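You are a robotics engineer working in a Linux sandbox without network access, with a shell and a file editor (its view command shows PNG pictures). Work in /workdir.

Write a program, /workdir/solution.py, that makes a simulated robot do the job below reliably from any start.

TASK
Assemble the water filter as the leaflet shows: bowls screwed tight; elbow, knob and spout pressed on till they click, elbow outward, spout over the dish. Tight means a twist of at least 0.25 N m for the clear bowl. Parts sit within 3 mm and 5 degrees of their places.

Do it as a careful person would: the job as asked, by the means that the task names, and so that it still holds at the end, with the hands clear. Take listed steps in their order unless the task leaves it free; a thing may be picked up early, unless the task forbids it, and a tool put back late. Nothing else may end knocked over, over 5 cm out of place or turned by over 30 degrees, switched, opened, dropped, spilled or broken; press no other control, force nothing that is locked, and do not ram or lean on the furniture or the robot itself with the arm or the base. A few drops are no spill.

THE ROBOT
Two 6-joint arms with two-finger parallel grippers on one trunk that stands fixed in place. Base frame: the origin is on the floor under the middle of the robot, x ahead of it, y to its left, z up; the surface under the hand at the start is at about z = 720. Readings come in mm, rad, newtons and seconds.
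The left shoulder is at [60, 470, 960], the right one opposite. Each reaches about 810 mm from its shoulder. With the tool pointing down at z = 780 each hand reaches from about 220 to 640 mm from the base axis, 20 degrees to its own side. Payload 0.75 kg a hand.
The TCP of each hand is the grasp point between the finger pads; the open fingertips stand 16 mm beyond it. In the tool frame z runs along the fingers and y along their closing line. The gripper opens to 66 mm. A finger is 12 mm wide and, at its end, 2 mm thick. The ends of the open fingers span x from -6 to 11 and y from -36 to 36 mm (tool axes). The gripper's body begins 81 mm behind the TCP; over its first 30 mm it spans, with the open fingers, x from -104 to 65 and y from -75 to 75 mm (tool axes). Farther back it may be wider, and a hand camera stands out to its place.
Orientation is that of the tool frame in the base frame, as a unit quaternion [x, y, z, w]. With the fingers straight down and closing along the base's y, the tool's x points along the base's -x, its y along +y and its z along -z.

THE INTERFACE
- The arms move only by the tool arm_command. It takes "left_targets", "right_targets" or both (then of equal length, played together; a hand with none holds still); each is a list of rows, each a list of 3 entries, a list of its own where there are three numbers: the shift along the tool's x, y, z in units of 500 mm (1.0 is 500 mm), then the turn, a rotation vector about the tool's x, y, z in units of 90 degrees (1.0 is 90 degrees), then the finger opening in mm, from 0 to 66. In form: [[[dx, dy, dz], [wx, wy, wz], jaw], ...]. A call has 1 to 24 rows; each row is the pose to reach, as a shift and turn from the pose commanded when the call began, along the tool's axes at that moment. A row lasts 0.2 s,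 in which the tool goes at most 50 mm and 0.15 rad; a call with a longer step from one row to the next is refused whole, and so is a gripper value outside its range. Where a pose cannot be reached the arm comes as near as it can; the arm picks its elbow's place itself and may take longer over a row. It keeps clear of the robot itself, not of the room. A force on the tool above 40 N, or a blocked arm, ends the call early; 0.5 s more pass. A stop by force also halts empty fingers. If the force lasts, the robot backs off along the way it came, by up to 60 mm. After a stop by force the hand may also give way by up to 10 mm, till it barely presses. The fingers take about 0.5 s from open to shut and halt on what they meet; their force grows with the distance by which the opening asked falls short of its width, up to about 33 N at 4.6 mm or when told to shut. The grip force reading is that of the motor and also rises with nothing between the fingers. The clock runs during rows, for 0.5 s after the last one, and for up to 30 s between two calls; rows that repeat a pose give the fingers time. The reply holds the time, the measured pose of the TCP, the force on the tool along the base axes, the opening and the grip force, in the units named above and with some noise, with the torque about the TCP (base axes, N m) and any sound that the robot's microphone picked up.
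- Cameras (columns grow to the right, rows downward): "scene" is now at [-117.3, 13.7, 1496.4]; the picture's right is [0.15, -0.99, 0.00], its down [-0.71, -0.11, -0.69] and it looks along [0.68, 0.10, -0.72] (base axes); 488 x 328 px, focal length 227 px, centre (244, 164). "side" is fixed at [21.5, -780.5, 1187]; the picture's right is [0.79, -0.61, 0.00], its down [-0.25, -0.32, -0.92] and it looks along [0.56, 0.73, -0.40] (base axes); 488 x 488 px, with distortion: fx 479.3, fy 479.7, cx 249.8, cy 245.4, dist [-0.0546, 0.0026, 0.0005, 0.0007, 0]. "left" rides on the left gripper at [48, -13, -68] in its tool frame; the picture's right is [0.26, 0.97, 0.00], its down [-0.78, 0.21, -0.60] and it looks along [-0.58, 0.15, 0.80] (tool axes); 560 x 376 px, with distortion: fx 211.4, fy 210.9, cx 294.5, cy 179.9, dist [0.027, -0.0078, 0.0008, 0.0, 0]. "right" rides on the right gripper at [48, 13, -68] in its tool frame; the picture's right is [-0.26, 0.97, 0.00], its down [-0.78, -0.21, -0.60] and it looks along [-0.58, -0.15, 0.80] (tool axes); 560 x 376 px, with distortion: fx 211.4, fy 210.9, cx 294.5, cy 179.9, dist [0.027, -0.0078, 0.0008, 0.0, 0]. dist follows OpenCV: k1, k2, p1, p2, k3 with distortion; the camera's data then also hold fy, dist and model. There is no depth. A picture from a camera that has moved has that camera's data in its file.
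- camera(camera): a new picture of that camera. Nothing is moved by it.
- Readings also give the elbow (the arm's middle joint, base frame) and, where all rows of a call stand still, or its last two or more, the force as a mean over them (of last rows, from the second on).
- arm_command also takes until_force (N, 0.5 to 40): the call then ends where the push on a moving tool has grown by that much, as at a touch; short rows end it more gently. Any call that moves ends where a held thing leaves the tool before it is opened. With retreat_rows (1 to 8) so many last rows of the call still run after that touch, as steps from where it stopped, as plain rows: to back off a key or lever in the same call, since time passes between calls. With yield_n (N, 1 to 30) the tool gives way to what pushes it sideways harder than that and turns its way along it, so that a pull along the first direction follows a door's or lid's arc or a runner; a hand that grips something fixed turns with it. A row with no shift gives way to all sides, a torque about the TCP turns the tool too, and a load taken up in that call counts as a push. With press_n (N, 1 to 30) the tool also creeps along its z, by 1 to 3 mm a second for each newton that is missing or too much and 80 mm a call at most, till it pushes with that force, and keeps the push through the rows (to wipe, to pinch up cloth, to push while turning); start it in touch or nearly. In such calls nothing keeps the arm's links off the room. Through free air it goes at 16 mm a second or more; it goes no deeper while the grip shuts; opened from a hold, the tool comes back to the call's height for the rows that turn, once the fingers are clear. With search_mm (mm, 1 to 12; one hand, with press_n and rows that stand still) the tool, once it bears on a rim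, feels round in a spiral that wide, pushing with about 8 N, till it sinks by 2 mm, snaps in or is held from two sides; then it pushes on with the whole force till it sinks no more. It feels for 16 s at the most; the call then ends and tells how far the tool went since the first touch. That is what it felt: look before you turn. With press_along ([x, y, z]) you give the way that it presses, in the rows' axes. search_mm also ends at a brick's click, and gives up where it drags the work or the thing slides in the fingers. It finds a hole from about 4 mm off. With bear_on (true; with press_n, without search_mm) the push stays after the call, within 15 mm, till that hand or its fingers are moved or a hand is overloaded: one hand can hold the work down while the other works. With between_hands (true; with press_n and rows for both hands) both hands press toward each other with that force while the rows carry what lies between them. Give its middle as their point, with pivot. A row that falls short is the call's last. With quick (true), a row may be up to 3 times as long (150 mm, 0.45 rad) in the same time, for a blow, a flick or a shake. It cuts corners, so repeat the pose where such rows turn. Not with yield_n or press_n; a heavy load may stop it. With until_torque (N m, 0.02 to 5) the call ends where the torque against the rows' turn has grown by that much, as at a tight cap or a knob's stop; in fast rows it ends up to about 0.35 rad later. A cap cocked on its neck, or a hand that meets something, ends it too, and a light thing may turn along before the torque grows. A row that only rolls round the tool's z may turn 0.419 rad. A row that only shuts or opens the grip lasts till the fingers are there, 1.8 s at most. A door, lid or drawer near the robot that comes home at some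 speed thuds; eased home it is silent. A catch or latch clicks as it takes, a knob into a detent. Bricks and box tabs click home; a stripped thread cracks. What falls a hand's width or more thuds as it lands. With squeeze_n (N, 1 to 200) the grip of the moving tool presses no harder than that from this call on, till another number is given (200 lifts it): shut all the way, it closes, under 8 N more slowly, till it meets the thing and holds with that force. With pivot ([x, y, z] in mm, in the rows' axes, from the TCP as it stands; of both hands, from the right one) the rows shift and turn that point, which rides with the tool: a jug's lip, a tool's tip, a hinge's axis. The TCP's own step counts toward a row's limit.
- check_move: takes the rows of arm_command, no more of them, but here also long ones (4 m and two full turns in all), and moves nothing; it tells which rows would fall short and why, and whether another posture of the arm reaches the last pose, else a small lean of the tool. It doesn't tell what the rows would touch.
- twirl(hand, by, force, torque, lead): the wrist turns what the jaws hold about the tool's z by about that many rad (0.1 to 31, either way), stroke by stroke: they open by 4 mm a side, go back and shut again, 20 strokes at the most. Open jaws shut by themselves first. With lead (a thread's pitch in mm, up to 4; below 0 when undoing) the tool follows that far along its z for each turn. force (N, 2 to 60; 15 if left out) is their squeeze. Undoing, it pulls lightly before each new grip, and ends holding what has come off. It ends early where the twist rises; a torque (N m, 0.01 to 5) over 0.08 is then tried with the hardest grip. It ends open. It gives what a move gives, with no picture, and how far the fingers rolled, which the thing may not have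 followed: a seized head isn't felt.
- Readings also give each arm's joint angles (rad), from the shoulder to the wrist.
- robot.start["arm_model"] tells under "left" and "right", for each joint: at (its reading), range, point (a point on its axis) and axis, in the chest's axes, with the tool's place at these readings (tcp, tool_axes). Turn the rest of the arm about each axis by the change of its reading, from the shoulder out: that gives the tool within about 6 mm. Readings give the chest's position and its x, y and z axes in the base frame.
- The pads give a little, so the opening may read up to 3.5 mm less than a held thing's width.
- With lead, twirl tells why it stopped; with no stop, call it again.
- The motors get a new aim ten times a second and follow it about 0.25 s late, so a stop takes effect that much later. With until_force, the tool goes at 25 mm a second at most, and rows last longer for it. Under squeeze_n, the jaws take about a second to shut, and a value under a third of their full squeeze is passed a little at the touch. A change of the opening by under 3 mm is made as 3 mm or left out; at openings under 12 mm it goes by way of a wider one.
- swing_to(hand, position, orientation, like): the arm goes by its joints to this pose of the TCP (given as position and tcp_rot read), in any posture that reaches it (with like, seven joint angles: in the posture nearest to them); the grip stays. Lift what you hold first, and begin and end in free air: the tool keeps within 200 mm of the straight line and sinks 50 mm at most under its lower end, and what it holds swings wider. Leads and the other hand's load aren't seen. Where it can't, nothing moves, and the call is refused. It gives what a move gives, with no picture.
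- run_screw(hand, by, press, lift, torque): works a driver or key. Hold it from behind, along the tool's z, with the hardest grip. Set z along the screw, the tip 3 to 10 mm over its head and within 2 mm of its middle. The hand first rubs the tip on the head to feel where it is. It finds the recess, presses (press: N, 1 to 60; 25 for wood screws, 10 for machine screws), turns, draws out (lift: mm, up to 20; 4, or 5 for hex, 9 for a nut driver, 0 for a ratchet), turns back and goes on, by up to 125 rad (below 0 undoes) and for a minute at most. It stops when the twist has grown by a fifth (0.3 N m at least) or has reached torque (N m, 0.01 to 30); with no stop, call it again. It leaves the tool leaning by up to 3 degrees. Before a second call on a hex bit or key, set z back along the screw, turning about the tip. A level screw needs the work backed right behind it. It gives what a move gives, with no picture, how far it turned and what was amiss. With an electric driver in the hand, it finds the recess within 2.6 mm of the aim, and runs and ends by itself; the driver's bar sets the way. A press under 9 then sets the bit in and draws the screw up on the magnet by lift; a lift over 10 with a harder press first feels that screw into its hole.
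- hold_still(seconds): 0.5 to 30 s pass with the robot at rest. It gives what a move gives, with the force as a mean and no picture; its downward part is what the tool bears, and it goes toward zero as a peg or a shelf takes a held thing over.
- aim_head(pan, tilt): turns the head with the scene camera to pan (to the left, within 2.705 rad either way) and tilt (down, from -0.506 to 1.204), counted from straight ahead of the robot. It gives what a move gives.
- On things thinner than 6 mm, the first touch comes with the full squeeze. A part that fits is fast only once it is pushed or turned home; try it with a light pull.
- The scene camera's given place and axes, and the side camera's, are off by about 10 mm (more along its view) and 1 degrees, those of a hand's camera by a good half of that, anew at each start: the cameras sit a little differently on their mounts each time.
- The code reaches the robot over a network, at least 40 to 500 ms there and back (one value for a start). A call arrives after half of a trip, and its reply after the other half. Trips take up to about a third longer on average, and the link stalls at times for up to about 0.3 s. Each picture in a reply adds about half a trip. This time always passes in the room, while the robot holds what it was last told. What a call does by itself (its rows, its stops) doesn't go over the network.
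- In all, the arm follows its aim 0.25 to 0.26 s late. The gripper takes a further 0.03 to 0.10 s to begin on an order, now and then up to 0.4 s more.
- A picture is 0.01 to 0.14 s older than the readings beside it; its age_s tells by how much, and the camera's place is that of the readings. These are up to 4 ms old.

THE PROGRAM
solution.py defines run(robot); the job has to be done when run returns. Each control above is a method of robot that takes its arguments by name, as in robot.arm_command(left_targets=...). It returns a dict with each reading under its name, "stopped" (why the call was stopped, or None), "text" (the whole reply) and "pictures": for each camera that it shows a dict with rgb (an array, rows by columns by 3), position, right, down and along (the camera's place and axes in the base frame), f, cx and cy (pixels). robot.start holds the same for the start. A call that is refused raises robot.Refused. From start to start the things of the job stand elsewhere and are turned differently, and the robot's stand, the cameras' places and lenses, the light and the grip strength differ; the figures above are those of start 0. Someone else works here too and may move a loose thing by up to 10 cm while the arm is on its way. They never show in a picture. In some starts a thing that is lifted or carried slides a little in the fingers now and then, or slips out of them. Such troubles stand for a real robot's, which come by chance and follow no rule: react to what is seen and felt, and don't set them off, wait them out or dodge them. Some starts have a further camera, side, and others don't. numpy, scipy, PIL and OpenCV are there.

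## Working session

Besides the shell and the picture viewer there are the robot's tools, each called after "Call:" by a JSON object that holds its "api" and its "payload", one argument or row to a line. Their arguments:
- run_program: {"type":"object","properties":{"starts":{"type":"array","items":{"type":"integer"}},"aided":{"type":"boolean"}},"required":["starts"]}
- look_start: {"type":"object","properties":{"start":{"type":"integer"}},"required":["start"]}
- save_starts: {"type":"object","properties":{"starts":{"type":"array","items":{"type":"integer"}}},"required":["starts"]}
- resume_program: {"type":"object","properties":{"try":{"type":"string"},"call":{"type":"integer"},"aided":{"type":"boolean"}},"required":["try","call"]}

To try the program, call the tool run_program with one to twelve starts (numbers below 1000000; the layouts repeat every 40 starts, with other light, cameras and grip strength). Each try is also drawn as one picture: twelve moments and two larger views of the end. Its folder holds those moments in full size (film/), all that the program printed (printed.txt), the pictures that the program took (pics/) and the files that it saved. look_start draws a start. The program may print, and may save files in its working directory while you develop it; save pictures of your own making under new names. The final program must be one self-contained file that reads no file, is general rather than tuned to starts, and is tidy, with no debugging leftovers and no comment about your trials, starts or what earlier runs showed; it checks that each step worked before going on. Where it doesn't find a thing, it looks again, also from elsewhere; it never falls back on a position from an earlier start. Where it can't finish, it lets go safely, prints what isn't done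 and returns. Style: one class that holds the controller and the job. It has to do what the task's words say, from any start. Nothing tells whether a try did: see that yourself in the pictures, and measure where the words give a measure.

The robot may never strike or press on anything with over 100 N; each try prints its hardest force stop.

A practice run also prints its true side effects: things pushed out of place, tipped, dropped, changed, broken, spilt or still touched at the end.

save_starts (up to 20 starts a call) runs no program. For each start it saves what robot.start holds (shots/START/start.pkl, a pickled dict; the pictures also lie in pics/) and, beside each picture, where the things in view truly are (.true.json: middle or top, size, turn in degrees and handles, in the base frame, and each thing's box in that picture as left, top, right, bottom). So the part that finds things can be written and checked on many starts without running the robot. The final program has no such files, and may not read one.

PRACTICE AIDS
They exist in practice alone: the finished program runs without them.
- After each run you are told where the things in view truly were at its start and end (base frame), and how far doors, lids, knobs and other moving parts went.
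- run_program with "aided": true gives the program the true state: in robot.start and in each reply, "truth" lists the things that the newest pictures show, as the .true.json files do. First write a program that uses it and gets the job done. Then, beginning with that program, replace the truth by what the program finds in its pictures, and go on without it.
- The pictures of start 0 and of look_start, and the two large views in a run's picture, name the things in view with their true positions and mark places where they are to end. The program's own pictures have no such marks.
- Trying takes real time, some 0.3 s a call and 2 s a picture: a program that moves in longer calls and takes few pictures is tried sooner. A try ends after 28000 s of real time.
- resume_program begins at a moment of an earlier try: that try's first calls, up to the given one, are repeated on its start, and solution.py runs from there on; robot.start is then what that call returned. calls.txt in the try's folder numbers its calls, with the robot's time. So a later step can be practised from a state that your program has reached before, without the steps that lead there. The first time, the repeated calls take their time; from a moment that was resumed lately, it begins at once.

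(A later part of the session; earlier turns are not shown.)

```bash
cd /workdir && cat dev/src/f_plan.py; cat dev/harness.py; cat tmp/whole_stub.py; cat dev/final.py
```

```text
    # ------------------------------------------------------------ planning

    def obstacles(self, without=()):
        """The room and pose of all that stands about."""
        things = [(thing.kind.room, thing.pose) for thing in self.things
                  if thing.pose is not None and not any(thing is other for other in without)]
        return [(BASE.room, self.base), (BODY, np.eye(4))] + things

    @staticmethod
    def gaps(points, radii, obstacles):
        """The gap between each ball and the nearest obstacle, up to 30 mm."""
        gap = np.minimum(points[..., 2] - TABLE - radii, 30)
        radii, (x, y, z) = np.broadcast_to(radii, gap.shape), np.moveaxis(points, -1, 0).copy()
        reach = radii + 30
        for room, pose in obstacles:
            corners, pad = carry(pose, room.balls[:, :3]), room.balls[:, 3].max() + 2
            low, high = corners.min(0) - pad, corners.max(0) + pad
            near = (z - reach < high[2]) & (y + reach > low[1]) & (y - reach < high[1]) & (x + reach > low[0]) & (x - reach < high[0])
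            if near.any():
                gap[near] = np.minimum(gap[near], distance(room, carry(inv(pose), points[near])) - radii[near])
        return gap

    def clearance(self, arm, q, balls, obstacles):
        """The least gap around the forearm and the balls that ride with the tool, for each posture."""
        frames = links(arm.root + arm.errors[:3], q + arm.errors[3:9])
        points = np.concatenate([carry(frames[-1], balls[:, :3]), carry(frames[2], np.outer((-50, -110, -170), Z))], -2)
        return self.gaps(points, np.r_[balls[:, 3], 40, 40, 40], obstacles).min(-1)

    def swept_balls(self, arm):
        balls = hand_balls(arm.side, min(arm.jaw, 66) if arm.load is None else arm.load.width)
        if arm.load is None:
            return balls
        load = arm.load.thing.kind.room.balls
        return np.r_[balls, np.c_[carry(arm.load.pose, load[:, :3]), load[:, 3]]]

    @staticmethod
    def body_gap(arm, q):
        """How much nearer to its body the robot would let the hand come, roughly."""
        x, y, z = np.moveaxis(carry(links(arm.root, q)[-1], BODY_GUARD[:, :3]), -1, 0)
        trunk = np.hypot(np.maximum(x - 152, 0), np.maximum(np.abs(z - 800) - 12, 0))
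        shoulder = np.hypot(np.maximum(np.hypot(x - arm.root[0], y - arm.root[1]) - 55, 0), np.maximum(z - 1020, 0))
        return (np.minimum(trunk, shoulder) - BODY_GUARD[:, 3]).min(-1)

    def strain(self, arm, q):
        """A cost that grows as a posture nears the arm's limits or the robot's body."""
        room, gap = np.minimum(q - LOW, HIGH - q), self.body_gap(arm, q)
        cost = 2 * (np.maximum(1 - room / [0.3, 0.2, 0.45, 0.4, 0.35, 0.8], 0) ** 2).sum(-1) + 0.03 * (q[..., 3] ** 2 + q[..., 5] ** 2)
        cost += 10 * np.maximum(0.75 - q[..., 2], 0) + 0.3 * np.maximum(15 - gap, 0)
        return np.where((room.min(-1) > 0) & (gap > -14), cost, np.inf)

    def route(self, arm, goal):
        """A fine path in joint space that keeps clear of everything, through random waypoints if need be.

        Away from its ends it stays above the loose parts, since any of them may have been moved.
        """
        ends, balls = np.array([self.joints(arm), goal]), self.swept_balls(arm)
        obstacles, lever = self.obstacles([arm.load.thing] if arm.load else []) + self.unseen, [600, 600, 500, 200, 280, 110]

        def room(q):
            height = (carry(self.tool(arm, q), balls[:, :3])[..., 2] - balls[:, 3]).min(-1) - TABLE
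            return np.c_[self.clearance(arm, q, balls, obstacles), self.body_gap(arm, q), height]

        spread = self.random.uniform([-0.2, -0.6, -0.35, -0.2, -0.35, -0.2], [0.2, 0, 0.35, 0.2, 0.35, 0.2], (80, 6))
        share = np.clip(self.random.uniform(-0.7, 1.7, (80, 1)), 0, 1)
        nodes = ends[0] + share * (ends[1] - ends[0]) + spread * self.random.uniform(0.2, 1, (80, 1))
        rises = np.arange(1, 7)[:, None, None]
        raised = [ends + rises * [0, -0.08, 0, 0, 0.04, 0], self.solve(arm, shift(rises * 30 * Z) @ self.tool(arm, ends))]
        nodes = np.clip(np.r_[np.reshape(raised, (-1, 6)), nodes], LOW, HIGH)
        nodes, at_ends = np.r_[ends, [arm.home], nodes[(room(nodes) > [20, 20, 115]).all(1)]], room(ends) - [1, 1, 8]
        for widening in np.array([(0.1, 0.1, 0.45), (0.05, 0.05, 0.2), (0.02, 0.02, 0.05)]):
            lengths, checked = norm((nodes[:, None] - nodes) * lever) + 60, set()

            def is_free(leg, path):
                away = norm((path[:, None] - ends) * lever)[..., None]
                if leg in checked or (room(path) >= np.minimum((at_ends + away * widening).min(1), [18, 18, 110])).all():
                    checked.add(leg)
                    return True
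                lengths[leg] = lengths[leg[::-1]] = 0
                return False

            for _ in range(250):
                total, before = dijkstra(lengths, indices=1, return_predecessors=True)
                if not np.isfinite(total[0]):
                    break
                stops = [0]
                while stops[-1] != 1:
                    stops.append(before[stops[-1]])
                legs = {leg: np.linspace(*nodes[list(leg)], int(lengths[leg] / 12)) for leg in zip(stops, stops[1:])}
                if all(map(is_free, legs, legs.values())):
                    return np.concatenate(list(legs.values()))
        raise Trouble('there is no free way for the arm')

    def travel(self, arm, goal):
        """Goes to a posture through free air, the other arm out of the way."""
        for other in self.arms:
            if other is not arm and norm(self.joints(other) - other.home) > 0.15:
                self.follow(other, self.route(other, other.home), afresh=not other.adrift)
                self.swing(other, other.home)
        self.follow(arm, self.route(arm, goal), 30 if arm.load else 42, afresh=not arm.adrift)

    def pose_costs(self, arm, T, width, rise, others):
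        """What it costs to bring the open hand to each pose along its fingers, and to raise it from there."""
        q = self.solve(arm, np.stack([T, T @ shift(-STAND_OFF / 2 * Z), T @ shift(-STAND_OFF * Z), shift(rise * Z) @ T]))
        cost = self.strain(arm, q).max(0) + np.where(np.abs(q - q[0]).max((0, -1)) > 1.0, np.inf, 0) + 0.6 * (1 + T[:, 2, 2])
        for stage in range(4):
            live = np.isfinite(cost)
            gap = self.clearance(arm, q[stage, live], hand_balls(arm.side, opening_for(width)), others)
            cost[live] += np.where(gap < 1.2, np.inf, (stage == 0) * 3 / np.maximum(gap, 1))
        return cost

    def handling_costs(self, arm, kind, poses, rise, others, hooked=False, any_yaw=False):
        """For each pose of a thing and each hold on it, a cost and the tool's pose. A round thing is held from its best side."""
        poses = poses[:, None, None] @ spin(2, AROUND if kind.symmetric or any_yaw else [0.0])
        T = poses @ spin(0, HOOK * hooked) @ kind.holds[:, None]
        cost = np.where(T[..., 2, 2] < 0.2, (self.self_collisions(arm, kind) + kind.penalties / 2)[:, None], np.inf)
        if hooked:
            cost += self.strain(arm, self.solve(arm, poses @ shift([0, 5, -6]) @ spin(0, 0.6 * HOOK) @ kind.holds[:, None])) / 2
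        for width in np.unique(kind.widths):
            live = np.argwhere(np.isfinite(cost) & (kind.widths[:, None] == width))
            for batch in (tuple(live[first:first + 3000].T) for first in range(0, len(live), 3000)):
                cost[batch] += self.pose_costs(arm, T[batch], width, rise, others)
        return cost.min(2), np.take_along_axis(T, cost.argmin(2)[..., None, None, None], 2)[:, :, 0]

    @staticmethod
    def self_collisions(arm, kind):
        """Infinite for the holds in which the open hand would touch the thing itself."""
        balls = np.array([hand_balls(arm.side, opening_for(width)) for width in kind.widths])
        gaps = [distance(kind.room, carry(kind.holds @ shift(-back * Z), balls[..., :3])) - balls[..., 3] for back in (0, 15, 30)]
        return np.where(np.min(gaps, (0, 2)) < 2, np.inf, 0)

    def stopovers(self, thing, others):
        """Poses in which a thing can be set down to be taken anew, at roomy places that both hands reach well."""
        kind = thing.kind
        places = block(np.arange(200, 700, 12.0), np.arange(-500, 500, 12.0), TABLE + 3)
        room = np.min([distance(other, carry(inv(pose), places)) for other, pose in others] + [inside(self.table, places) - 12], 0)
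        room[room < np.abs(kind.room.balls[:, 1]).max() + 16] = -np.inf
        away, sites = np.array([norm(places - arm.root) for arm in self.arms]), []
        own = np.abs(away[norm(thing.pose[:3, 3] - [arm.root for arm in self.arms]).argmin()] - 450)
        for cost in 4 * [away.max(0) - 3 * np.minimum(room, 60), own - 4 * np.minimum(room, 100), away.max(0) - 4 * np.minimum(room, 100)]:
            best = np.argmin(np.where(room > 0, cost, np.inf))
            if room[best] > 0:
                sites.append(places[best] - 3 * Z)
                room[norm(places - places[best]) < 70] = -np.inf
        poses = [np.zeros((0, 4, 4))]
        for rest in kind.rests[:2 if thing.name == 'spout' else 3]:
            upright = rest[2, 2] > 0.9
            if upright or abs(thing.pose[2, 2]) < 0.5 and (kind.symmetric or rest[2, 1] * thing.pose[2, 1] > 0):
                yaws = spin(2, [0.0] if upright and kind.symmetric else AROUND[::2])
                poses += [shift(site) @ yaws @ shift(-carry(rest, kind.middle) * [1, 1, 0]) @ rest for site in sites[:9 if len(yaws) > 1 and thing.name != 'spout' else None]]
        poses = np.concatenate(poses)
        points = carry(poses, kind.room.balls[:, :3])
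        free = (self.gaps(points + 20 * Z, 16, [(other, shift(20 * Z) @ pose) for other, pose in others]) > 0) & (inside(self.table, points) > 20)
        return poses[free.all(1)]

    def rack_places(self, ring):
        """The free places on the rack, where a ring can be set down to be taken anew."""
        taken = [other.pose[:3, 3] for other in self.named('ring') if other is not ring and other.pose is not None]
        poses = [rack.pose @ shift([0, y, 12]) for rack in self.named('rack') if rack.pose is not None for y in range(-90, 91, 20)]
        return np.reshape([pose for pose in poses if all(norm(pose[:3, 3] - place) > 64 for place in taken)], (-1, 4, 4))

    def plan(self, thing, seat, later=None, early=False):
        """The next move of a thing toward its seat: the arm, the hold, and where it is taken and put.

        later holds the obstacles as they will be at the thing's turn. An early move is made before they are there.
        Where there is no better way, the fingertips may graze what the thing lies on.
        """
        kind, now = thing.kind, self.obstacles([thing])
        later, balls, ring = later or now, kind.room.balls, thing.name == 'ring'

        def options(*task):
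            return [np.stack(part) for part in zip(*(self.handling_costs(arm, kind, *task) for arm in self.arms))]

        sunk = max(TABLE - (carry(thing.pose, balls[:, :3])[:, 2] - balls[:, 3]).min(), 0)
        for graze in (0, 2, 4):
            poses = np.array([shift((sunk + graze) * Z) @ thing.pose, shift(kind.drop * Z) @ self.base @ seat])
            take, take_at = options(poses[:1], self.lift_for(thing), now if early else later)
            take += graze
            if take.min() < 6:
                break
        for arm, tool in thing.tried:
            take[int(arm.side < 0)] += 3 * (norm(untwist(inv(tool) @ take_at[int(arm.side < 0), 0]) / [150, 150, 150, 1, 1, 1]) < 0.3)
        put, put_at = options(poses[1:], kind.rise - kind.drop, later, ring, thing.name == 'spout')
        put[..., (kind.widths < 15) & (thing.name == 'spout')] = np.inf
        for arm, cost in zip(self.arms, put):
            _, y, z = carry(inv(arm.mount) @ inv(kind.holds), np.zeros(3)).T
            cost += 4 * np.clip((np.abs(y) / np.maximum(z, 1) - 0.45) / 0.3, 0, 1)
        costs = first = np.concatenate([take, put + (np.inf if early else 0)], 1)
        if early or (take + put).min() > (12 if ring else REGRASP + 1.5):
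            poses = np.r_[poses, self.rack_places(thing) if ring else self.stopovers(thing, now + later if early else later)]
            costs = np.concatenate([take + np.inf, put, options(poses[2:], LIFT, later)[0] + 8 * ring], 1)
            via, via_at = options(shift(3 * Z) @ poses[2:], LIFT, now if early else later)
            first, put_at = np.concatenate([first, via], 1), np.concatenate([put_at, via_at], 1)
        legs = np.array([(take + first).min((0, 2))] + [(costs[:, i, None] + costs).min((0, 2)) for i in range(1, len(poses))]) + REGRASP
        total, before = dijkstra(np.where(np.isfinite(legs), legs, 0).T, indices=1, return_predecessors=True)
        if not np.isfinite(total[0]):
            return NS(cost=np.inf)
        to = before[0]
        side, hold = np.unravel_index((take[:, 0] + first[:, to]).argmin(), take[:, 0].shape)
        return NS(cost=total[0] - REGRASP, thing=thing, arm=self.arms[side], width=kind.widths[hold], seat=seat, grip=inv(poses[0]) @ take_at[side, 0, hold],
                  put=put_at[side, to - 1, hold], stopover=None if to == 1 else poses[to])

    def outlook(self, thing):
        """A part's seat, and the obstacles as they will be at its turn."""
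        turn = max(index for index, (name, _) in enumerate(STEPS) if name == thing.name)
        gone = [thing] + [other for name, _ in STEPS[:turn] for other in self.named(name)]
        return STEPS[turn][1], self.obstacles(gone) + [(KINDS[name].room, self.base @ seat) for name, seat in STEPS[:turn]]

    def next_move(self, things, seat):
        """The best move, if any, of one of these like parts toward a seat, or else of another part that is in their way.

        Rings go straight to their necks, so they are shared out among all the free ones.
        """
        name, first = things[0].name, things[0]
        if name in CANDLES and first.pose[2, 2] < 0.5:
            cost, first.pose = self.plan(first, seat).cost, first.pose @ END_FOR_END
            if self.plan(first, seat).cost > cost:
                first.pose = first.pose @ END_FOR_END
        moves = [self.plan(thing, seat) for thing in things]
        taken = [seat] + [thing.seat for thing in self.things]
        free = [neck for part, neck in STEPS if part == name == 'ring' and not any(neck is other for other in taken)]
        costs = [[move.cost for move in moves]] + [[min(self.plan(thing, neck).cost, 20) for thing in things] for neck in free]
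        order = min(permutations(range(len(things))), key=lambda order: sum(row[i] for row, i in zip(costs, order)))
        if np.isfinite(moves[order[0]].cost):
            return moves[order[0]]
        others = [other for other in self.things if other.name in MOVABLE - {name} and other.seat is None and other.pose is not None]
        for thing, other in product(things, others):
            if norm((other.pose - thing.pose)[:3, 3]) < 220 and np.isfinite(self.plan(thing, seat, self.obstacles([thing, other])).cost):
                move = self.plan(other, *self.outlook(other), early=True)
                if np.isfinite(move.cost):
                    return move
        return None

    def plan_shove(self, thing):
        """How the fingertips best push a thing along the table, toward where it is easier to take."""
        kind, others, middle = thing.kind, self.obstacles([thing]), carry(thing.pose, thing.kind.middle)
        axis = thing.pose[:3, 0 if abs(thing.pose[2, 2]) > 0.7 else 2]
        heading, length = mesh(np.arctan2(axis[1], axis[0]) + AROUND[::2], (40, 80, 120, 160, 200))
        ways = spin(2, heading)[:, :3, 0] * length[:, None]
        balls, ends = kind.room.balls, shift(ways) @ thing.pose
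        raised = shift(np.linspace(0, 1, 9)[:, None, None] * ways + 30 * Z) @ thing.pose
        gap = self.gaps(carry(raised, balls[:, :3]), balls[:, 3], [(room, shift(30 * Z) @ pose) for room, pose in others]).min(-1)
        free = (gap > np.minimum(gap[0] - 2, 2)).all(0) & (inside(self.table, carry(ends, balls[:, :3])) > 30).all(1)
        ways_up = [UPRIGHT, END_FOR_END] if thing.name in CANDLES and thing.pose[2, 2] < 0.5 else [UPRIGHT]
        take = np.min([self.handling_costs(arm, kind, shift(2 * Z) @ ends @ way_up, LIFT, others)[0].min(1)
                       for arm, way_up in product(self.arms, ways_up)], 0)
        worth = np.where(free, take + length / 60 + 2 * np.abs(np.sin(heading - heading[0])), np.inf)
        turns = pointing(np.zeros(3), *np.radians(mesh(range(0, 360, 30), range(0, 61, 15), range(0, 360, 45))))
        for way in (ways[index] for index in np.argsort(worth) if np.isfinite(worth[index])):
            behind = middle - np.arange(120)[:, None] * unit(way)
            tip = behind[np.flatnonzero(distance(kind.room, carry(inv(thing.pose), behind)) < 14).max(initial=0)]
            starts, options = shift([*tip[:2], np.clip(tip[2], TABLE + 7, TABLE + 19)]) @ turns @ shift(-TIP), []
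            for arm in self.arms:
                cost = self.pose_costs(arm, starts, 0, LIFT, self.obstacles())
                for length in np.arange(norm(way), 30, -20)[::-1]:
                    part = length * unit(way)
                    cost = np.maximum(cost, self.pose_costs(arm, shift(part) @ starts, 0, LIFT, others))
                    options.append(NS(cost=cost.min() + norm(way - part) / 20, thing=thing, arm=arm, way=part,
                                      start=starts[cost.argmin()]))
            shove = min(options, key=lambda option: option.cost)
            if shove.cost < 10:
                return shove
        return None

    def plan_turn(self, thing):
        """The arm, the hold and the yaws by which a part that stands on its peg is best turned toward its place."""
        kind, seat, moves = ON_PEG[thing.name], self.base @ thing.seat, []
        yaw = yaw_of(inv(seat) @ thing.pose)
        for end in [yaw] if kind.symmetric else [0, np.copysign(2 * np.pi, yaw)]:
            yaws = np.linspace(yaw, end, int(abs(yaw - end) / 0.2) + 2)
            to_do = np.where(yaws == end, 0, np.where(np.abs(yaws - yaw) > 0.4, REGRASP + 2 * np.abs(yaws - end), np.inf))
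            for arm in self.arms:
                cost, tools = self.handling_costs(arm, kind, seat @ spin(2, yaws), 10, self.obstacles([thing]))
                cost = np.maximum.accumulate(cost) + to_do[:, None] + abs(yaw - end) / 3 + 6 * thing.pressed * (kind.holds[:, 2, 3] > 90)
                last, hold = np.unravel_index(cost.argmin(), cost.shape)
                moves.append(NS(cost=cost.min(), thing=thing, arm=arm, width=kind.widths[hold], grip=inv(seat @ spin(2, yaw)) @ tools[0, hold],
                                yaws=yaws[:last + 1], arrives=yaws[last] == end))
        move = min(moves, key=lambda move: move.cost)
        if not np.isfinite(move.cost):
            raise Trouble(f'no hand can press the {thing.name} on')
        return move

    def lift_for(self, thing):
        """How far a thing has to go straight up to be clear."""
        return max(thing.kind.rise, LIFT) if distance(BASE.room, (inv(self.base) @ thing.pose)[:3, 3]) < 8 else LIFT

    def best_pose(self, poses, costs, opening, thing):
        """The arm and the one of these tool poses that are best for working on a thing from above."""
        options = []
        for arm in self.arms:
            q = self.solve(arm, shift(np.outer((0, LIFT), Z))[:, None] @ poses)
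            gap = self.clearance(arm, q, hand_balls(arm.side, opening), self.obstacles([thing])).min(0)
            options += zip(costs + self.strain(arm, q).max(0) + np.where(gap < 1, np.inf, 3 / np.maximum(gap, 1)), [arm] * len(poses), poses)
        cost, arm, pose = min(options, key=lambda option: option[0])
        if not np.isfinite(cost):
            raise Trouble(f'no hand can get at the {thing.name}')
        return arm, pose

    def stroke_for(self, bowl):
        """The arm and the tool's poses, seen from the seat, for a long stroke round a bowl with the hand as upright as can be."""
        tilts, options = np.radians(np.arange(-35, 36, 7)), []
        T = spin(2, -np.radians(np.arange(0, 500, 10))) @ (pointing(80 * Z, 0, tilts) @ shift(-8 * Z))[:, None]
        for arm in self.arms:
            q = self.solve(arm, shift(np.outer((0, 35), Z))[:, None, None] @ self.base @ bowl.seat @ T)
            gap = self.clearance(arm, q, hand_balls(arm.side, 66), self.obstacles([bowl])).min(0)
            cost = self.strain(arm, q).max(0) + 4 * np.abs(tilts)[:, None] + np.where(gap < 4, np.inf, 3 / np.maximum(gap, 1))
            for count in (14, 11, 8, 5):
                worst = np.lib.stride_tricks.sliding_window_view(cost, count, 1).max(-1) + 10 / count
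                tilt, first = np.unravel_index(worst.argmin(), worst.shape)
                options.append((worst.min(), arm, T[tilt, first:first + count]))
        cost, arm, stroke = min(options, key=lambda option: option[0])
        if not np.isfinite(cost):
            raise Trouble('no hand can turn the bowl')
        self.note('stroke', arm.name, cost, len(stroke), np.degrees(angle(stroke[0, :3, 2], -Z)))
        return arm, stroke
import pickle,time,os,sys,copy,traceback
from show import *
import job
class Counted:
    def __init__(s,robot,n=0): s.r=robot; s.n=n; s.start=robot.start; s.Refused=robot.Refused; s.truth=robot.start.get('truth'); s.log=[]; s.pic=None; s.wait=0
    def __getattr__(s,name):
        f=getattr(s.r,name)
        def call(**kw):
            t=time.time(); r=f(**kw); s.n+=1; s.wait+=time.time()-t
            if r.get('truth'): s.truth=r['truth']
            if name=='camera': s.pic=r['pictures'][kw['camera']]
            else:
                o={k:(len(v) if k.endswith('targets') else np.round(v,2).tolist() if isinstance(v,(list,float)) else v) for k,v in kw.items()}
                with open('calls_dev.txt','a') as g: g.write(f"#{s.n} {name} {o} :: {r['text']}\n".replace('\n',' | ')+'\n')
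            return r
        return call
def fmt(w):
    if isinstance(w,(float,np.floating)): return f'{w:.2f}'
    if isinstance(w,np.ndarray): return '['+' '.join(f'{x:.1f}' if abs(x)>=3 else f'{x:.2f}' for x in w.ravel())+']'
    return str(w)
class Dev(job.FilterAssembly):
    def __init__(s,robot,resume=None):
        s.t0=time.time()
        if not resume: super().__init__(Counted(robot))
        else:
            s.robot=Counted(robot)
            st=pickle.load(open(f'/workdir/runs/{resume[0]}/state{resume[1]}.pkl','rb')); s.__dict__.update(st); s.robot.n=resume[1]
    def note(s,*words,view=None,fits=(),loud=False):
        if view is not None and hasattr(view,'arm'):
            with open('notes.pkl','ab') as f: pickle.dump(dict(n=s.robot.n,words=words,arm=view.arm.name,mount=view.arm.mount,pose=view.pose,tool=view.tool,width=view.width,table=s.tables[view.arm.name],fit=fits[0].pose if fits else None,base=s.base,things=[(t.name,t.pose) for t in s.things],truth=view.truth,png=cv2.imencode('.png',view.raw['rgb'])[1],cam={k:v for k,v in view.raw.items() if k!='rgb'}),f)
        line=f'#{s.robot.n} '+' '.join(fmt(w) for w in words)
        with open('log.txt','a') as f: f.write(line+'\n')
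        if loud: print(line)
        if view is not None:
            os.makedirs('ov',exist_ok=True); im=draw(view,fits,2)
            cv2.imwrite(f"ov/{s.robot.n:04d}_{words[0].split()[0]}.jpg",(im[::-1,::-1] if hasattr(view,'arm') else im)[...,::-1],[1,92])
    def follow(s,arm,path,*a,**k):
        q0,aim0,tr0=s.joints(arm),arm.aim.copy(),arm.trend.copy(); r=super().follow(arm,path,*a,**k)
        with open('servo.pkl','ab') as f: pickle.dump(dict(n=s.robot.n,arm=arm.name,q0=q0,goal=path[-1],q1=s.joints(arm),aim0=aim0,aim1=arm.aim,tr0=tr0,tr1=arm.trend,k=k,stop=r,adrift=arm.adrift,F=s.reading(arm,'wrist_force')),f)
        return r
    def look(s,c):
        v=super().look(c); v.raw=s.robot.pic; v.truth=s.robot.truth; return v
    def say(s,*w,**k): s.note(*w,loud=True,**k)
    def checkpoint(s,tag=''):
        pickle.dump({k:v for k,v in s.__dict__.items() if k not in('robot','t0','reply') and not callable(v)}|dict(reply={k:v for k,v in s.reply.items() if k!='pictures'}),open(f'state{s.robot.n}.pkl','wb')); s.note('checkpoint',tag)
    def keep(s,view,tag=''):
        "save a view for offline work"
        d=NS(picture=view.raw,table=s.tables[view.arm.name if hasattr(view,'arm') else 'scene'],pose=view.pose,tag=tag,n=s.robot.n,truth=view.truth,base=s.base,
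             **(dict(arm=view.arm.name,mount=view.arm.mount,q=view.q,width=view.width) if hasattr(view,'arm') else {}))
        with open('views.pkl','ab') as f: pickle.dump(d,f)
    def true(s,name):
        return [t for t in s.robot.start['truth'] if name in t['name']]
    def done(s): print(f'calls {s.robot.n} real {time.time()-s.t0:.0f}s cpu {time.process_time():.0f}s sim {s.reply["clock"]} mem {__import__("resource").getrusage(0).ru_maxrss//1000}')
def load_views(run):
    out=[]
    with open(f'/workdir/runs/{run}/views.pkl','rb') as f:
        while True:
            try: d=pickle.load(f)
            except EOFError: return out
            V=make_view(d.picture,d.table); V.__dict__.update({k:v for k,v in d.__dict__.items() if k!='picture'}); V.raw=d.picture['rgb']
            if hasattr(d,'mount'): mask_fingers(V,d.mount,d.width)
            out.append(V)
NAMEMAP={'red seal ring':'ring','sediment candle':'sediment','carbon candle':'carbon','ceramic candle':'ceramic','drip dish':'dish','drip grid':'grid','clear bowl':'bowl','blue inlet elbow':'elbow','green knob':'knob','chrome spout':'spout'}
def resume(robot,run,n):
    J=Dev(robot,(run,n)); J.reply=robot.start
    for t in J.things:
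        t.kind=KINDS[t.name]
        for k,v in dict(fast=False,pressed=False,in_doubt=False,tried=[]).items(): t.__dict__.setdefault(k,v)
        if t.seat is not None: t.seat=min((s for n,s in STEPS if n==t.name),key=lambda s:norm((s-t.seat).ravel()))
    return J
def state(J,a,tag=''):
    r=J.reply; J.say(tag,'tcp',J.tool(a)[:3,3]-J.base[:3,3],*(['load',untwist(inv(J.base@a.load.thing.seat)@J.tool(a)@a.load.pose)*[1,1,1,57,57,57]] if a.load else []),'F',J.reading(a,'wrist_force'),'M',J.reading(a,'moment'),'w',J.reading(a,'width'),J.reading(a,'grasp_force'),
        ' | '.join(l for l in r['text'].split('\n') if not l.startswith(('left','right','chest','head','clock','stops so'))))
def rel(J,names):
    "truth of the things in the newest picture, relative to the base's origin"
    b=[t for t in J.robot.truth if 'base' in t['name']]
    if not b: return 'no base'
    b=b[0]; B=shift([*b['centre'][:2],720])@spin(2,np.radians(b['yaw']+90))
    return f"base {b['centre'][:2]} {b['yaw']} "+' '.join(f"{t['name'].split()[-1]}{carry(inv(B),np.array(t['centre'])).round().astype(int).tolist()} y{t['yaw']:.0f} t{t['tilt']}" for t in J.robot.truth if any(n in t['name'] for n in names) and norm(carry(inv(B),np.array(t['centre']))[:1])<45 and abs(carry(inv(B),np.array(t['centre']))[1])<230)
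def guarded(f):
    def run(robot):
        try: f(robot)
        except Exception as e:
            tb=traceback.extract_tb(e.__traceback__); print('EXC',repr(e)[:200],' < '.join(f'{t.name}:{t.lineno}' for t in tb[::-1][:6]))
    return run

def whole(J,first=0,last=99):
    try:
        if not J.things:
            J.persist(J.prepare); J.checkpoint('surveyed')
            for t in J.things:
                if t.name in MOVABLE: J.persist(J.clear_early,t)
            J.checkpoint('cleared')
        for k,(name,seat) in list(enumerate(STEPS))[first:last]:
            J.persist(J.fit_part,name,seat); J.note('truth',rel(J,[name])); J.checkpoint(f'step {k+1}')
    except Trouble as e: print('GAVE UP',e)
    finally: J.done()
    J.withdraw()
import sys; sys.path.insert(0,'/workdir/dev')
from harness import *
@guarded
def run(robot): whole(Dev(robot))
import re,sys,ast
sys.path.insert(0,'/workdir/dev')
from build import text
s=text()
s=s.replace("\n    def note(self, *words, **extra):\n        pass\n","")
s=''.join(l for l in s.splitlines(True) if not re.match(r'\s*self\.note\(',l))
assert 'note(' not in s
tree=ast.parse(s)
open(sys.argv[1] if len(sys.argv)>1 else '/workdir/solution.py','w').write(s)
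# unused names
names=[n.id for n in ast.walk(tree) if isinstance(n,ast.Name) and isinstance(n.ctx,ast.Load)]+[n.attr for n in ast.walk(tree) if isinstance(n,ast.Attribute) and isinstance(n.ctx,ast.Load)]
for n in ast.walk(tree):
    if isinstance(n,ast.FunctionDef):
        if n.name not in names and n.name not in('run','__init__'): print('unused def',n.name)
        loads={m.id for m in ast.walk(n) if isinstance(m,ast.Name) and isinstance(m.ctx,ast.Load)}
        for m in ast.walk(n):
            if isinstance(m,ast.Name) and isinstance(m.ctx,ast.Store) and m.id not in loads and m.id!='_': print('unused local',n.name,m.id)
        for a in n.args.args:
            if a.arg not in loads and a.arg!='self': print('unused arg',n.name,a.arg)
for n in tree.body:
    if isinstance(n,ast.Assign):
        for m in ast.walk(n):
            if isinstance(m,ast.Name) and isinstance(m.ctx,ast.Store) and m.id not in names: print('unused global',m.id)
print(s.count('\n'),'lines; longest',max(map(len,s.splitlines())),'; >130:',sum(len(l)>130 for l in s.splitlines()))
```

```bash
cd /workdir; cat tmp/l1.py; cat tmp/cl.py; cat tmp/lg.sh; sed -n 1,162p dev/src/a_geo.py
```

```text
import glob,re,numpy as np,collections,sys
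S=collections.defaultdict(list)
for r in sorted(sum([glob.glob(f'/workdir/runs/{p}_start*') for p in sys.argv[1:]],[])):
    L=open(r+'/log.txt').read().split('\n'); cur=None
    for i,l in enumerate(L):
        m=re.match(r'#(\d+) lowered (\w+) \[(.*?)\] \[(.*?)\] (.*)',l)
        if m:
            v=np.array(m[3].split(),float); n=int(m[1])
            if 'lowered' not in L[i-1]:
                cur=[r.split('start')[1],n,[]]; S['candle' if m[2] in('sediment','carbon','ceramic') else m[2]].append(cur)
            if not cur[2] or cur[2][-1][0]!=n: cur[2].append((n,v))
ent=dict(candle=11,bowl=13.5,elbow=7,knob=7,dish=4,grid=4,spout=7)
for k,v in S.items():
    first=[c for c in v if c[2][0][1][2]<ent[k]]; print(k,len(v),'first press ok',len(first),'off',np.median([np.hypot(*c[2][0][1][:2]) for c in first]).round(1))
    print('   ',' '.join(f"{c[0]}:"+'>'.join(f'{np.hypot(*x[:2]):.1f}/{x[2]:.0f}' for n,x in c[2][:2]) for c in v if c not in first) if 0 else ' '.join(f"{c[0]}:"+'>'.join(f'{np.hypot(*x[:2]):.1f}/{x[2]:.0f}' for n,x in c[2][:2]) for c in v if c[2][0][1][2]>=ent[k]))
import re,sys
run,side,a,b=sys.argv[1],sys.argv[2],int(sys.argv[3]),int(sys.argv[4])
for l in open(f'/workdir/runs/{run}/calls_dev.txt'):
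    m=re.match(r'#(\d+) (\w+) (.*?) :: (.*)',l)
    if m and a<=int(m[1])<=b:
        g=lambda k:re.search(side+'_'+k+r': ([^|]*)',l)[1].strip()
        extra=' | '.join(x.strip() for x in m[4].split('|') if x.strip() and not re.match(r'\s*(left_|right_|chest|head|clock)',x))
        print(m[1],m[3][:50] if m[2]!='swing_to' else 'swing',g('position'),g('wrist_force'),g('width'),extra[:110])
#!/bin/bash
# lg.sh RUN from to [grep -v pattern]
awk -v a=$2 -v b=$3 '{n=substr($1,2)+0; if(n>=a&&n<=b)print}' /workdir/runs/$1/log.txt | grep -vE "${4:-checkpoint|settled}" | cut -c1-${5:-140}
"""Assembles the water filter with two soft arms and the cameras on their hands.

Lengths are in mm and angles in rad. A pose is a 4 x 4 matrix in the robot's base frame.
"""
from contextlib import suppress
from functools import lru_cache
from itertools import permutations, product
from types import SimpleNamespace as NS

import cv2
import numpy as np
from scipy.sparse.csgraph import dijkstra
from scipy.spatial.transform import Rotation

cv2.setNumThreads(1)
X, Y, Z = np.eye(3)
TABLE = 720.0


# ---------------------------------------------------------------- geometry

def dot(a, b):
    return np.einsum('...i,...i', a, b)


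def norm(v):
    return np.sqrt(dot(v, v))


def unit(v):
    v = np.asarray(v, float)
    return v / np.maximum(norm(v), 1e-9)[..., None]


def cross(a, b):
    return a[..., [1, 2, 0]] * b[..., [2, 0, 1]] - a[..., [2, 0, 1]] * b[..., [1, 2, 0]]


def shift(p):
    """The pose, or the poses, that shift by p."""
    p = np.asarray(p, float)
    T = np.tile(np.eye(4), p.shape[:-1] + (1, 1))
    T[..., :3, 3] = p
    return T


def spin(axis, angle):
    """The pose, or the poses, that turn about axis 0, 1 or 2."""
    T = np.tile(np.eye(4), np.shape(angle) + (1, 1))
    i, j = (axis + 1) % 3, (axis + 2) % 3
    T[..., i, i] = T[..., j, j] = np.cos(angle)
    T[..., j, i] = np.sin(angle)
    T[..., i, j] = -T[..., j, i]
    return T


def frame(origin, z, x):
    """The pose with this origin and z axis whose x axis comes nearest to x."""
    z = unit(z)
    y = unit(cross(z, np.asarray(x, float)))
    T = shift(origin + 0 * y)
    T[..., :3, :3] = np.stack(np.broadcast_arrays(cross(y, z), y, z), -1)
    return T


def inv(T):
    back = shift(-np.einsum('...ji,...j', T[..., :3, :3], T[..., :3, 3]))
    back[..., :3, :3] = np.swapaxes(T[..., :3, :3], -1, -2)
    return back


def carry(T, points):
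    """Points of a frame, seen from outside of it."""
    origin = T[..., :3, 3] if np.ndim(points) == 1 else T[..., None, :3, 3]
    return np.asarray(points, float) @ np.swapaxes(T[..., :3, :3], -1, -2) + origin


def twist(x):
    """The pose of a shift and a rotation vector."""
    T = shift(x[..., :3])
    T[..., :3, :3] = Rotation.from_rotvec(x[..., 3:]).as_matrix()
    return T


def untwist(T):
    return np.concatenate([T[..., :3, 3], Rotation.from_matrix(T[..., :3, :3]).as_rotvec()], -1)


def angle(a, b):
    return np.arccos(np.clip(dot(unit(a), unit(b)), -1, 1))


def yaw_of(T):
    return np.arctan2(T[1, 0], T[0, 0])


def belief(mm, degrees, axes=np.eye(4)):
    """The information matrix of a pose that is known this well along and about some axes, given in its frame."""
    spread = np.r_[np.broadcast_to(mm, 3), np.radians(np.broadcast_to(degrees, 3))]
    J = untwist(inv(axes) @ twist(1e-4 * np.eye(6)) @ axes) * 1e4 / spread
    return J @ J.T


def mesh(*ranges):
    """All combinations of the given values, one flat array for each range."""
    return [a.ravel() for a in np.meshgrid(*ranges, indexing='ij')]


# ---------------------------------------------------------------- the arms

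SIDES = dict(left=1, right=-1)
LINKS = ((2, (0, 0, 0)), (1, (59.6, 0, 300)), (1, (0, 0, 300)), (2, (0, 0, 0)), (1, (0, 0, 0)), (2, (0, 0, 199.75)))
LOW = np.array([-2.0, -1.7, 0.5, -2.9, 0.25, -2.95])
HIGH = np.array([2.0, 1.2, 2.75, 2.9, 2.12, 2.95])
# How far each joint trails its aim: by itself, for each N m of weight, and the same two against its motion.
LAG = np.array([[0, 0, 5.5, 0], [6.5, -3.6, 7, 0.8], [0, -3.2, 5.5, 0], [0, 0, 1.5, 0], [-1.5, 0, 1.5, 0], [0, 0, 3, 0]]) * 1e-3
GIVE = np.array([5.7, 5.7, 4.5, 15, 15, 30]) * 1e-3  # How far each joint gives for each N m.
ERROR_SPREAD = np.r_[8, 8, 8, np.radians([1.5, 2, 2, 4, 4, 4]), 0.7, 0.7, 0.7, np.radians([0.3, 0.3, 0.3])]


def links(root, q):
    """The frames at the far end of each link, for joint angles q."""
    T, frames = shift(root), []
    for j, (axis, length) in enumerate(LINKS):
        T = T @ spin(axis, q[..., j]) @ shift(length)
        frames.append(T)
    return frames


def joints_for(root, T):
    """The joint angles that give the tool poses T. Out of reach, the elbow comes out straight."""
    wrist = T[..., :3, 3] - T[..., :3, 2] * LINKS[5][1][2] - root
    (offset, _, upper), lower = LINKS[1][1], LINKS[2][1][2]
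    kink, upper = np.arctan2(offset, upper), np.hypot(offset, upper)
    waist = np.arctan2(wrist[..., 1], wrist[..., 0])
    bend = np.arccos(np.clip((dot(wrist, wrist) - upper ** 2 - lower ** 2) / (2 * upper * lower), -1, 1))
    shoulder = angle(wrist, Z) - np.arctan2(lower * np.sin(bend), upper + lower * np.cos(bend)) - kink
    M = spin(1, -shoulder - bend - kink) @ spin(2, -waist) @ T
    return np.stack([waist, shoulder, bend + kink, np.arctan2(M[..., 1, 2], M[..., 0, 2]),
                     np.arccos(np.clip(M[..., 2, 2], -1, 1)), np.arctan2(M[..., 2, 1], -M[..., 2, 0])], -1)


def leverage(q, point):
    """The torque on each joint for each N that pushes up at a point of the tool."""
    frames = links(np.zeros(3), q)
    pivots = np.array([np.zeros(3)] + [T[:3, 3] for T in frames[:-1]])
    return cross(np.array([T[:3, axis] for T, (axis, _) in zip(frames, LINKS)]), carry(frames[-1], point) - pivots)[:, 2] / 1000


def lag_terms(q, trend):
    """What each joint's lag depends on: the torque of the arm's weight and which way it last went."""
    frames = links(np.zeros(3), q)
    F = [T[..., :3, 3] for T in frames]
    masses = ((0.8, F[1] / 2), (0.7, (F[1] + F[2]) / 2), (0.9, 0.45 * F[5] + 0.55 * F[2]))
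    torque = np.stack([sum(dot(frames[j][..., :3, LINKS[j][0]], cross(centre - F[min(j - 1, 2) if j else 0], -9.81e-3 * mass * Z))
                           for mass, centre in masses[max(0, min(j - 1, 2)):]) for j in range(6)], -1)
    return np.stack(np.broadcast_arrays(1.0, torque, trend, trend * np.abs(torque)), -1)


def pointing(place, heading, tilt, roll=0.0):
    """A tool pose that leans by tilt from straight down toward heading, the camera behind it."""
    return shift(place) @ spin(2, heading) @ spin(1, np.pi - tilt) @ spin(2, roll)
```

```bash
cd /workdir && grep -n -E "settled|lowered" runs/046_start213/log.txt | grep -B1 lowered | head -70
```

```text
112:#220 settled 1 [-0.21 0.48 0.72 0.21 0.11 0.01]
113:#221 lowered sediment [0.65 -0.09 8.2 -0.18 -0.30 0.09] [0.30 -0.40 0.50] None
114:#221 lowered sediment [0.65 -0.09 8.2 -0.18 -0.30 0.09] [0.30 -0.40 0.50] None
--
127:#242 settled 4 [-0.93 -0.19 2.45 0.17 -0.11 -0.22]
128:#243 lowered carbon [1.71 -5.7 21.3 -1.27 -0.05 0.36] [-0.60 0.70 6.8] None
129:#244 lowered carbon [0.97 -4.5 -2.05 -1.31 0.56 0.60] [0.80 -0.70 4.4] stopped in row 7 (left hand): it sank and bears again, or is held from two sides; the commanded pose is now the measured one
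--
142:#265 settled 3 [0.48 0.52 0.11 0.24 -0.40 0.24]
143:#266 lowered ceramic [4.5 -0.39 23.2 -0.18 -1.27 -0.81] [-0.70 0.00 0.10] None
144:#267 lowered ceramic [11.5 -5.7 22.1 0.34 -2.15 -0.03] [-2.50 3.0 3.7] None
145:#267 lowered ceramic [11.5 -5.7 22.1 0.34 -2.15 -0.03] [-2.50 3.0 3.7] None
148:#274 settled 1 [0.15 -0.47 0.80 0.06 -0.15 0.06]
149:#275 lowered ceramic [4.3 1.04 22.0 0.26 -1.36 -0.19] [-0.20 1.00 2.40] None
150:#276 lowered ceramic [3.9 2.67 21.9 0.69 -1.80 -2.08] [2.30 -6.3 4.1] None
151:#276 lowered ceramic [3.9 2.67 21.9 0.69 -1.80 -2.08] [2.30 -6.3 4.1] None
154:#285 settled 3 [-0.45 0.37 0.50 0.00 -0.14 -0.06]
155:#286 lowered ceramic [6.9 2.45 22.4 0.52 -1.10 -0.68] [0.50 -2.10 7.2] None
156:#287 lowered ceramic [7.2 0.62 22.7 0.38 -1.45 -1.63] [0.70 -2.10 4.5] None
157:#287 lowered ceramic [7.2 0.62 22.7 0.38 -1.45 -1.63] [0.70 -2.10 4.5] None
--
171:#386 settled 4 [0.59 0.27 -0.03 0.06 0.08 -0.01]
172:#387 lowered ceramic [4.3 -0.54 21.3 0.02 -1.05 -0.15] [0.40 1.00 4.7] None
173:#388 lowered ceramic [4.1 -0.16 0.11 -0.43 -1.49 -0.10] [1.80 -1.20 3.9] stopped in row 7 (left hand): it sank and bears again, or is held from two sides; the commanded pose is now the measured one
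--
186:#412 settled 5 [-0.91 0.01 -1.79 0.51 0.04 -0.06]
187:#413 lowered bowl [-1.75 2.52 10.9 1.12 0.19 0.12] [-2.90 0.30 0.70] None
188:#413 lowered bowl [-1.75 2.52 10.9 1.12 0.19 0.12] [-2.90 0.30 0.70] None
--
240:#530 settled 5 [0.44 0.09 0.09 -0.23 0.33 -0.16]
241:#531 lowered bowl [2.45 -0.30 9.4 -0.13 -0.62 0.68] [-1.40 5.3 4.4] None
242:#531 lowered bowl [2.45 -0.30 9.4 -0.13 -0.62 0.68] [-1.40 5.3 4.4] None
--
308:#639 settled 1 [0.45 0.20 -0.23 -0.17 -0.00 0.17]
309:#640 lowered bowl [1.69 -0.98 10.3 -0.34 -0.54 0.27] [-2.60 7.4 4.8] None
310:#640 lowered bowl [1.69 -0.98 10.3 -0.34 -0.54 0.27] [-2.60 7.4 4.8] None
--
388:#798 settled 3 [0.21 -0.90 0.22 -0.10 -0.29 0.38]
389:#799 lowered elbow [-0.07 -0.57 6.1 0.34 0.03 -0.13] [-1.00 -0.20 2.80] None
390:#799 lowered elbow [-0.07 -0.57 6.1 0.34 0.03 -0.13] [-1.00 -0.20 2.80] None
--
406:#826 settled 3 [0.05 0.59 1.85 0.38 0.20 -0.22]
407:#827 lowered knob [0.38 0.96 4.8 -0.13 -0.47 0.14] [1.40 1.70 1.70] None
408:#827 lowered knob [0.38 0.96 4.8 -0.13 -0.47 0.14] [1.40 1.70 1.70] None
--
424:#853 settled 3 [-0.39 0.34 -0.50 0.49 0.48 0.40]
425:#854 lowered dish [0.86 0.22 -0.17 -0.56 -0.46 -0.39] [-1.10 -2.20 3.4] None
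426:#854 lowered dish [0.86 0.22 -0.17 -0.56 -0.46 -0.39] [-1.10 -2.20 3.4] None
--
439:#873 settled 2 [-0.00 0.35 -0.61 0.16 -0.03 -0.09]
440:#874 lowered grid [-0.07 -0.08 -0.68 -0.14 0.02 -0.04] [-0.80 -1.30 6.1] None
441:#874 lowered grid [-0.07 -0.08 -0.68 -0.14 0.02 -0.04] [-0.80 -1.30 6.1] None
--
454:#895 settled 2 [-0.16 -0.22 0.44 0.29 0.12 0.01]
455:#896 lowered spout [-0.88 0.14 0.39 0.11 0.32 -0.05] [-3.7 -1.90 5.4] None
456:#896 lowered spout [-0.88 0.14 0.39 0.11 0.32 -0.05] [-3.7 -1.90 5.4] None
457:#897 lowered spout [-1.41 0.04 -0.10 0.15 0.40 -0.25] [-5.6 -2.60 7.2] None
--
467:#918 settled 3 [0.57 0.10 -0.80 0.30 -0.25 -0.04]
470:#920 lowered spout [-2.82 0.29 1.53 0.19 0.74 -0.14] [0.40 0.90 -0.10]
```

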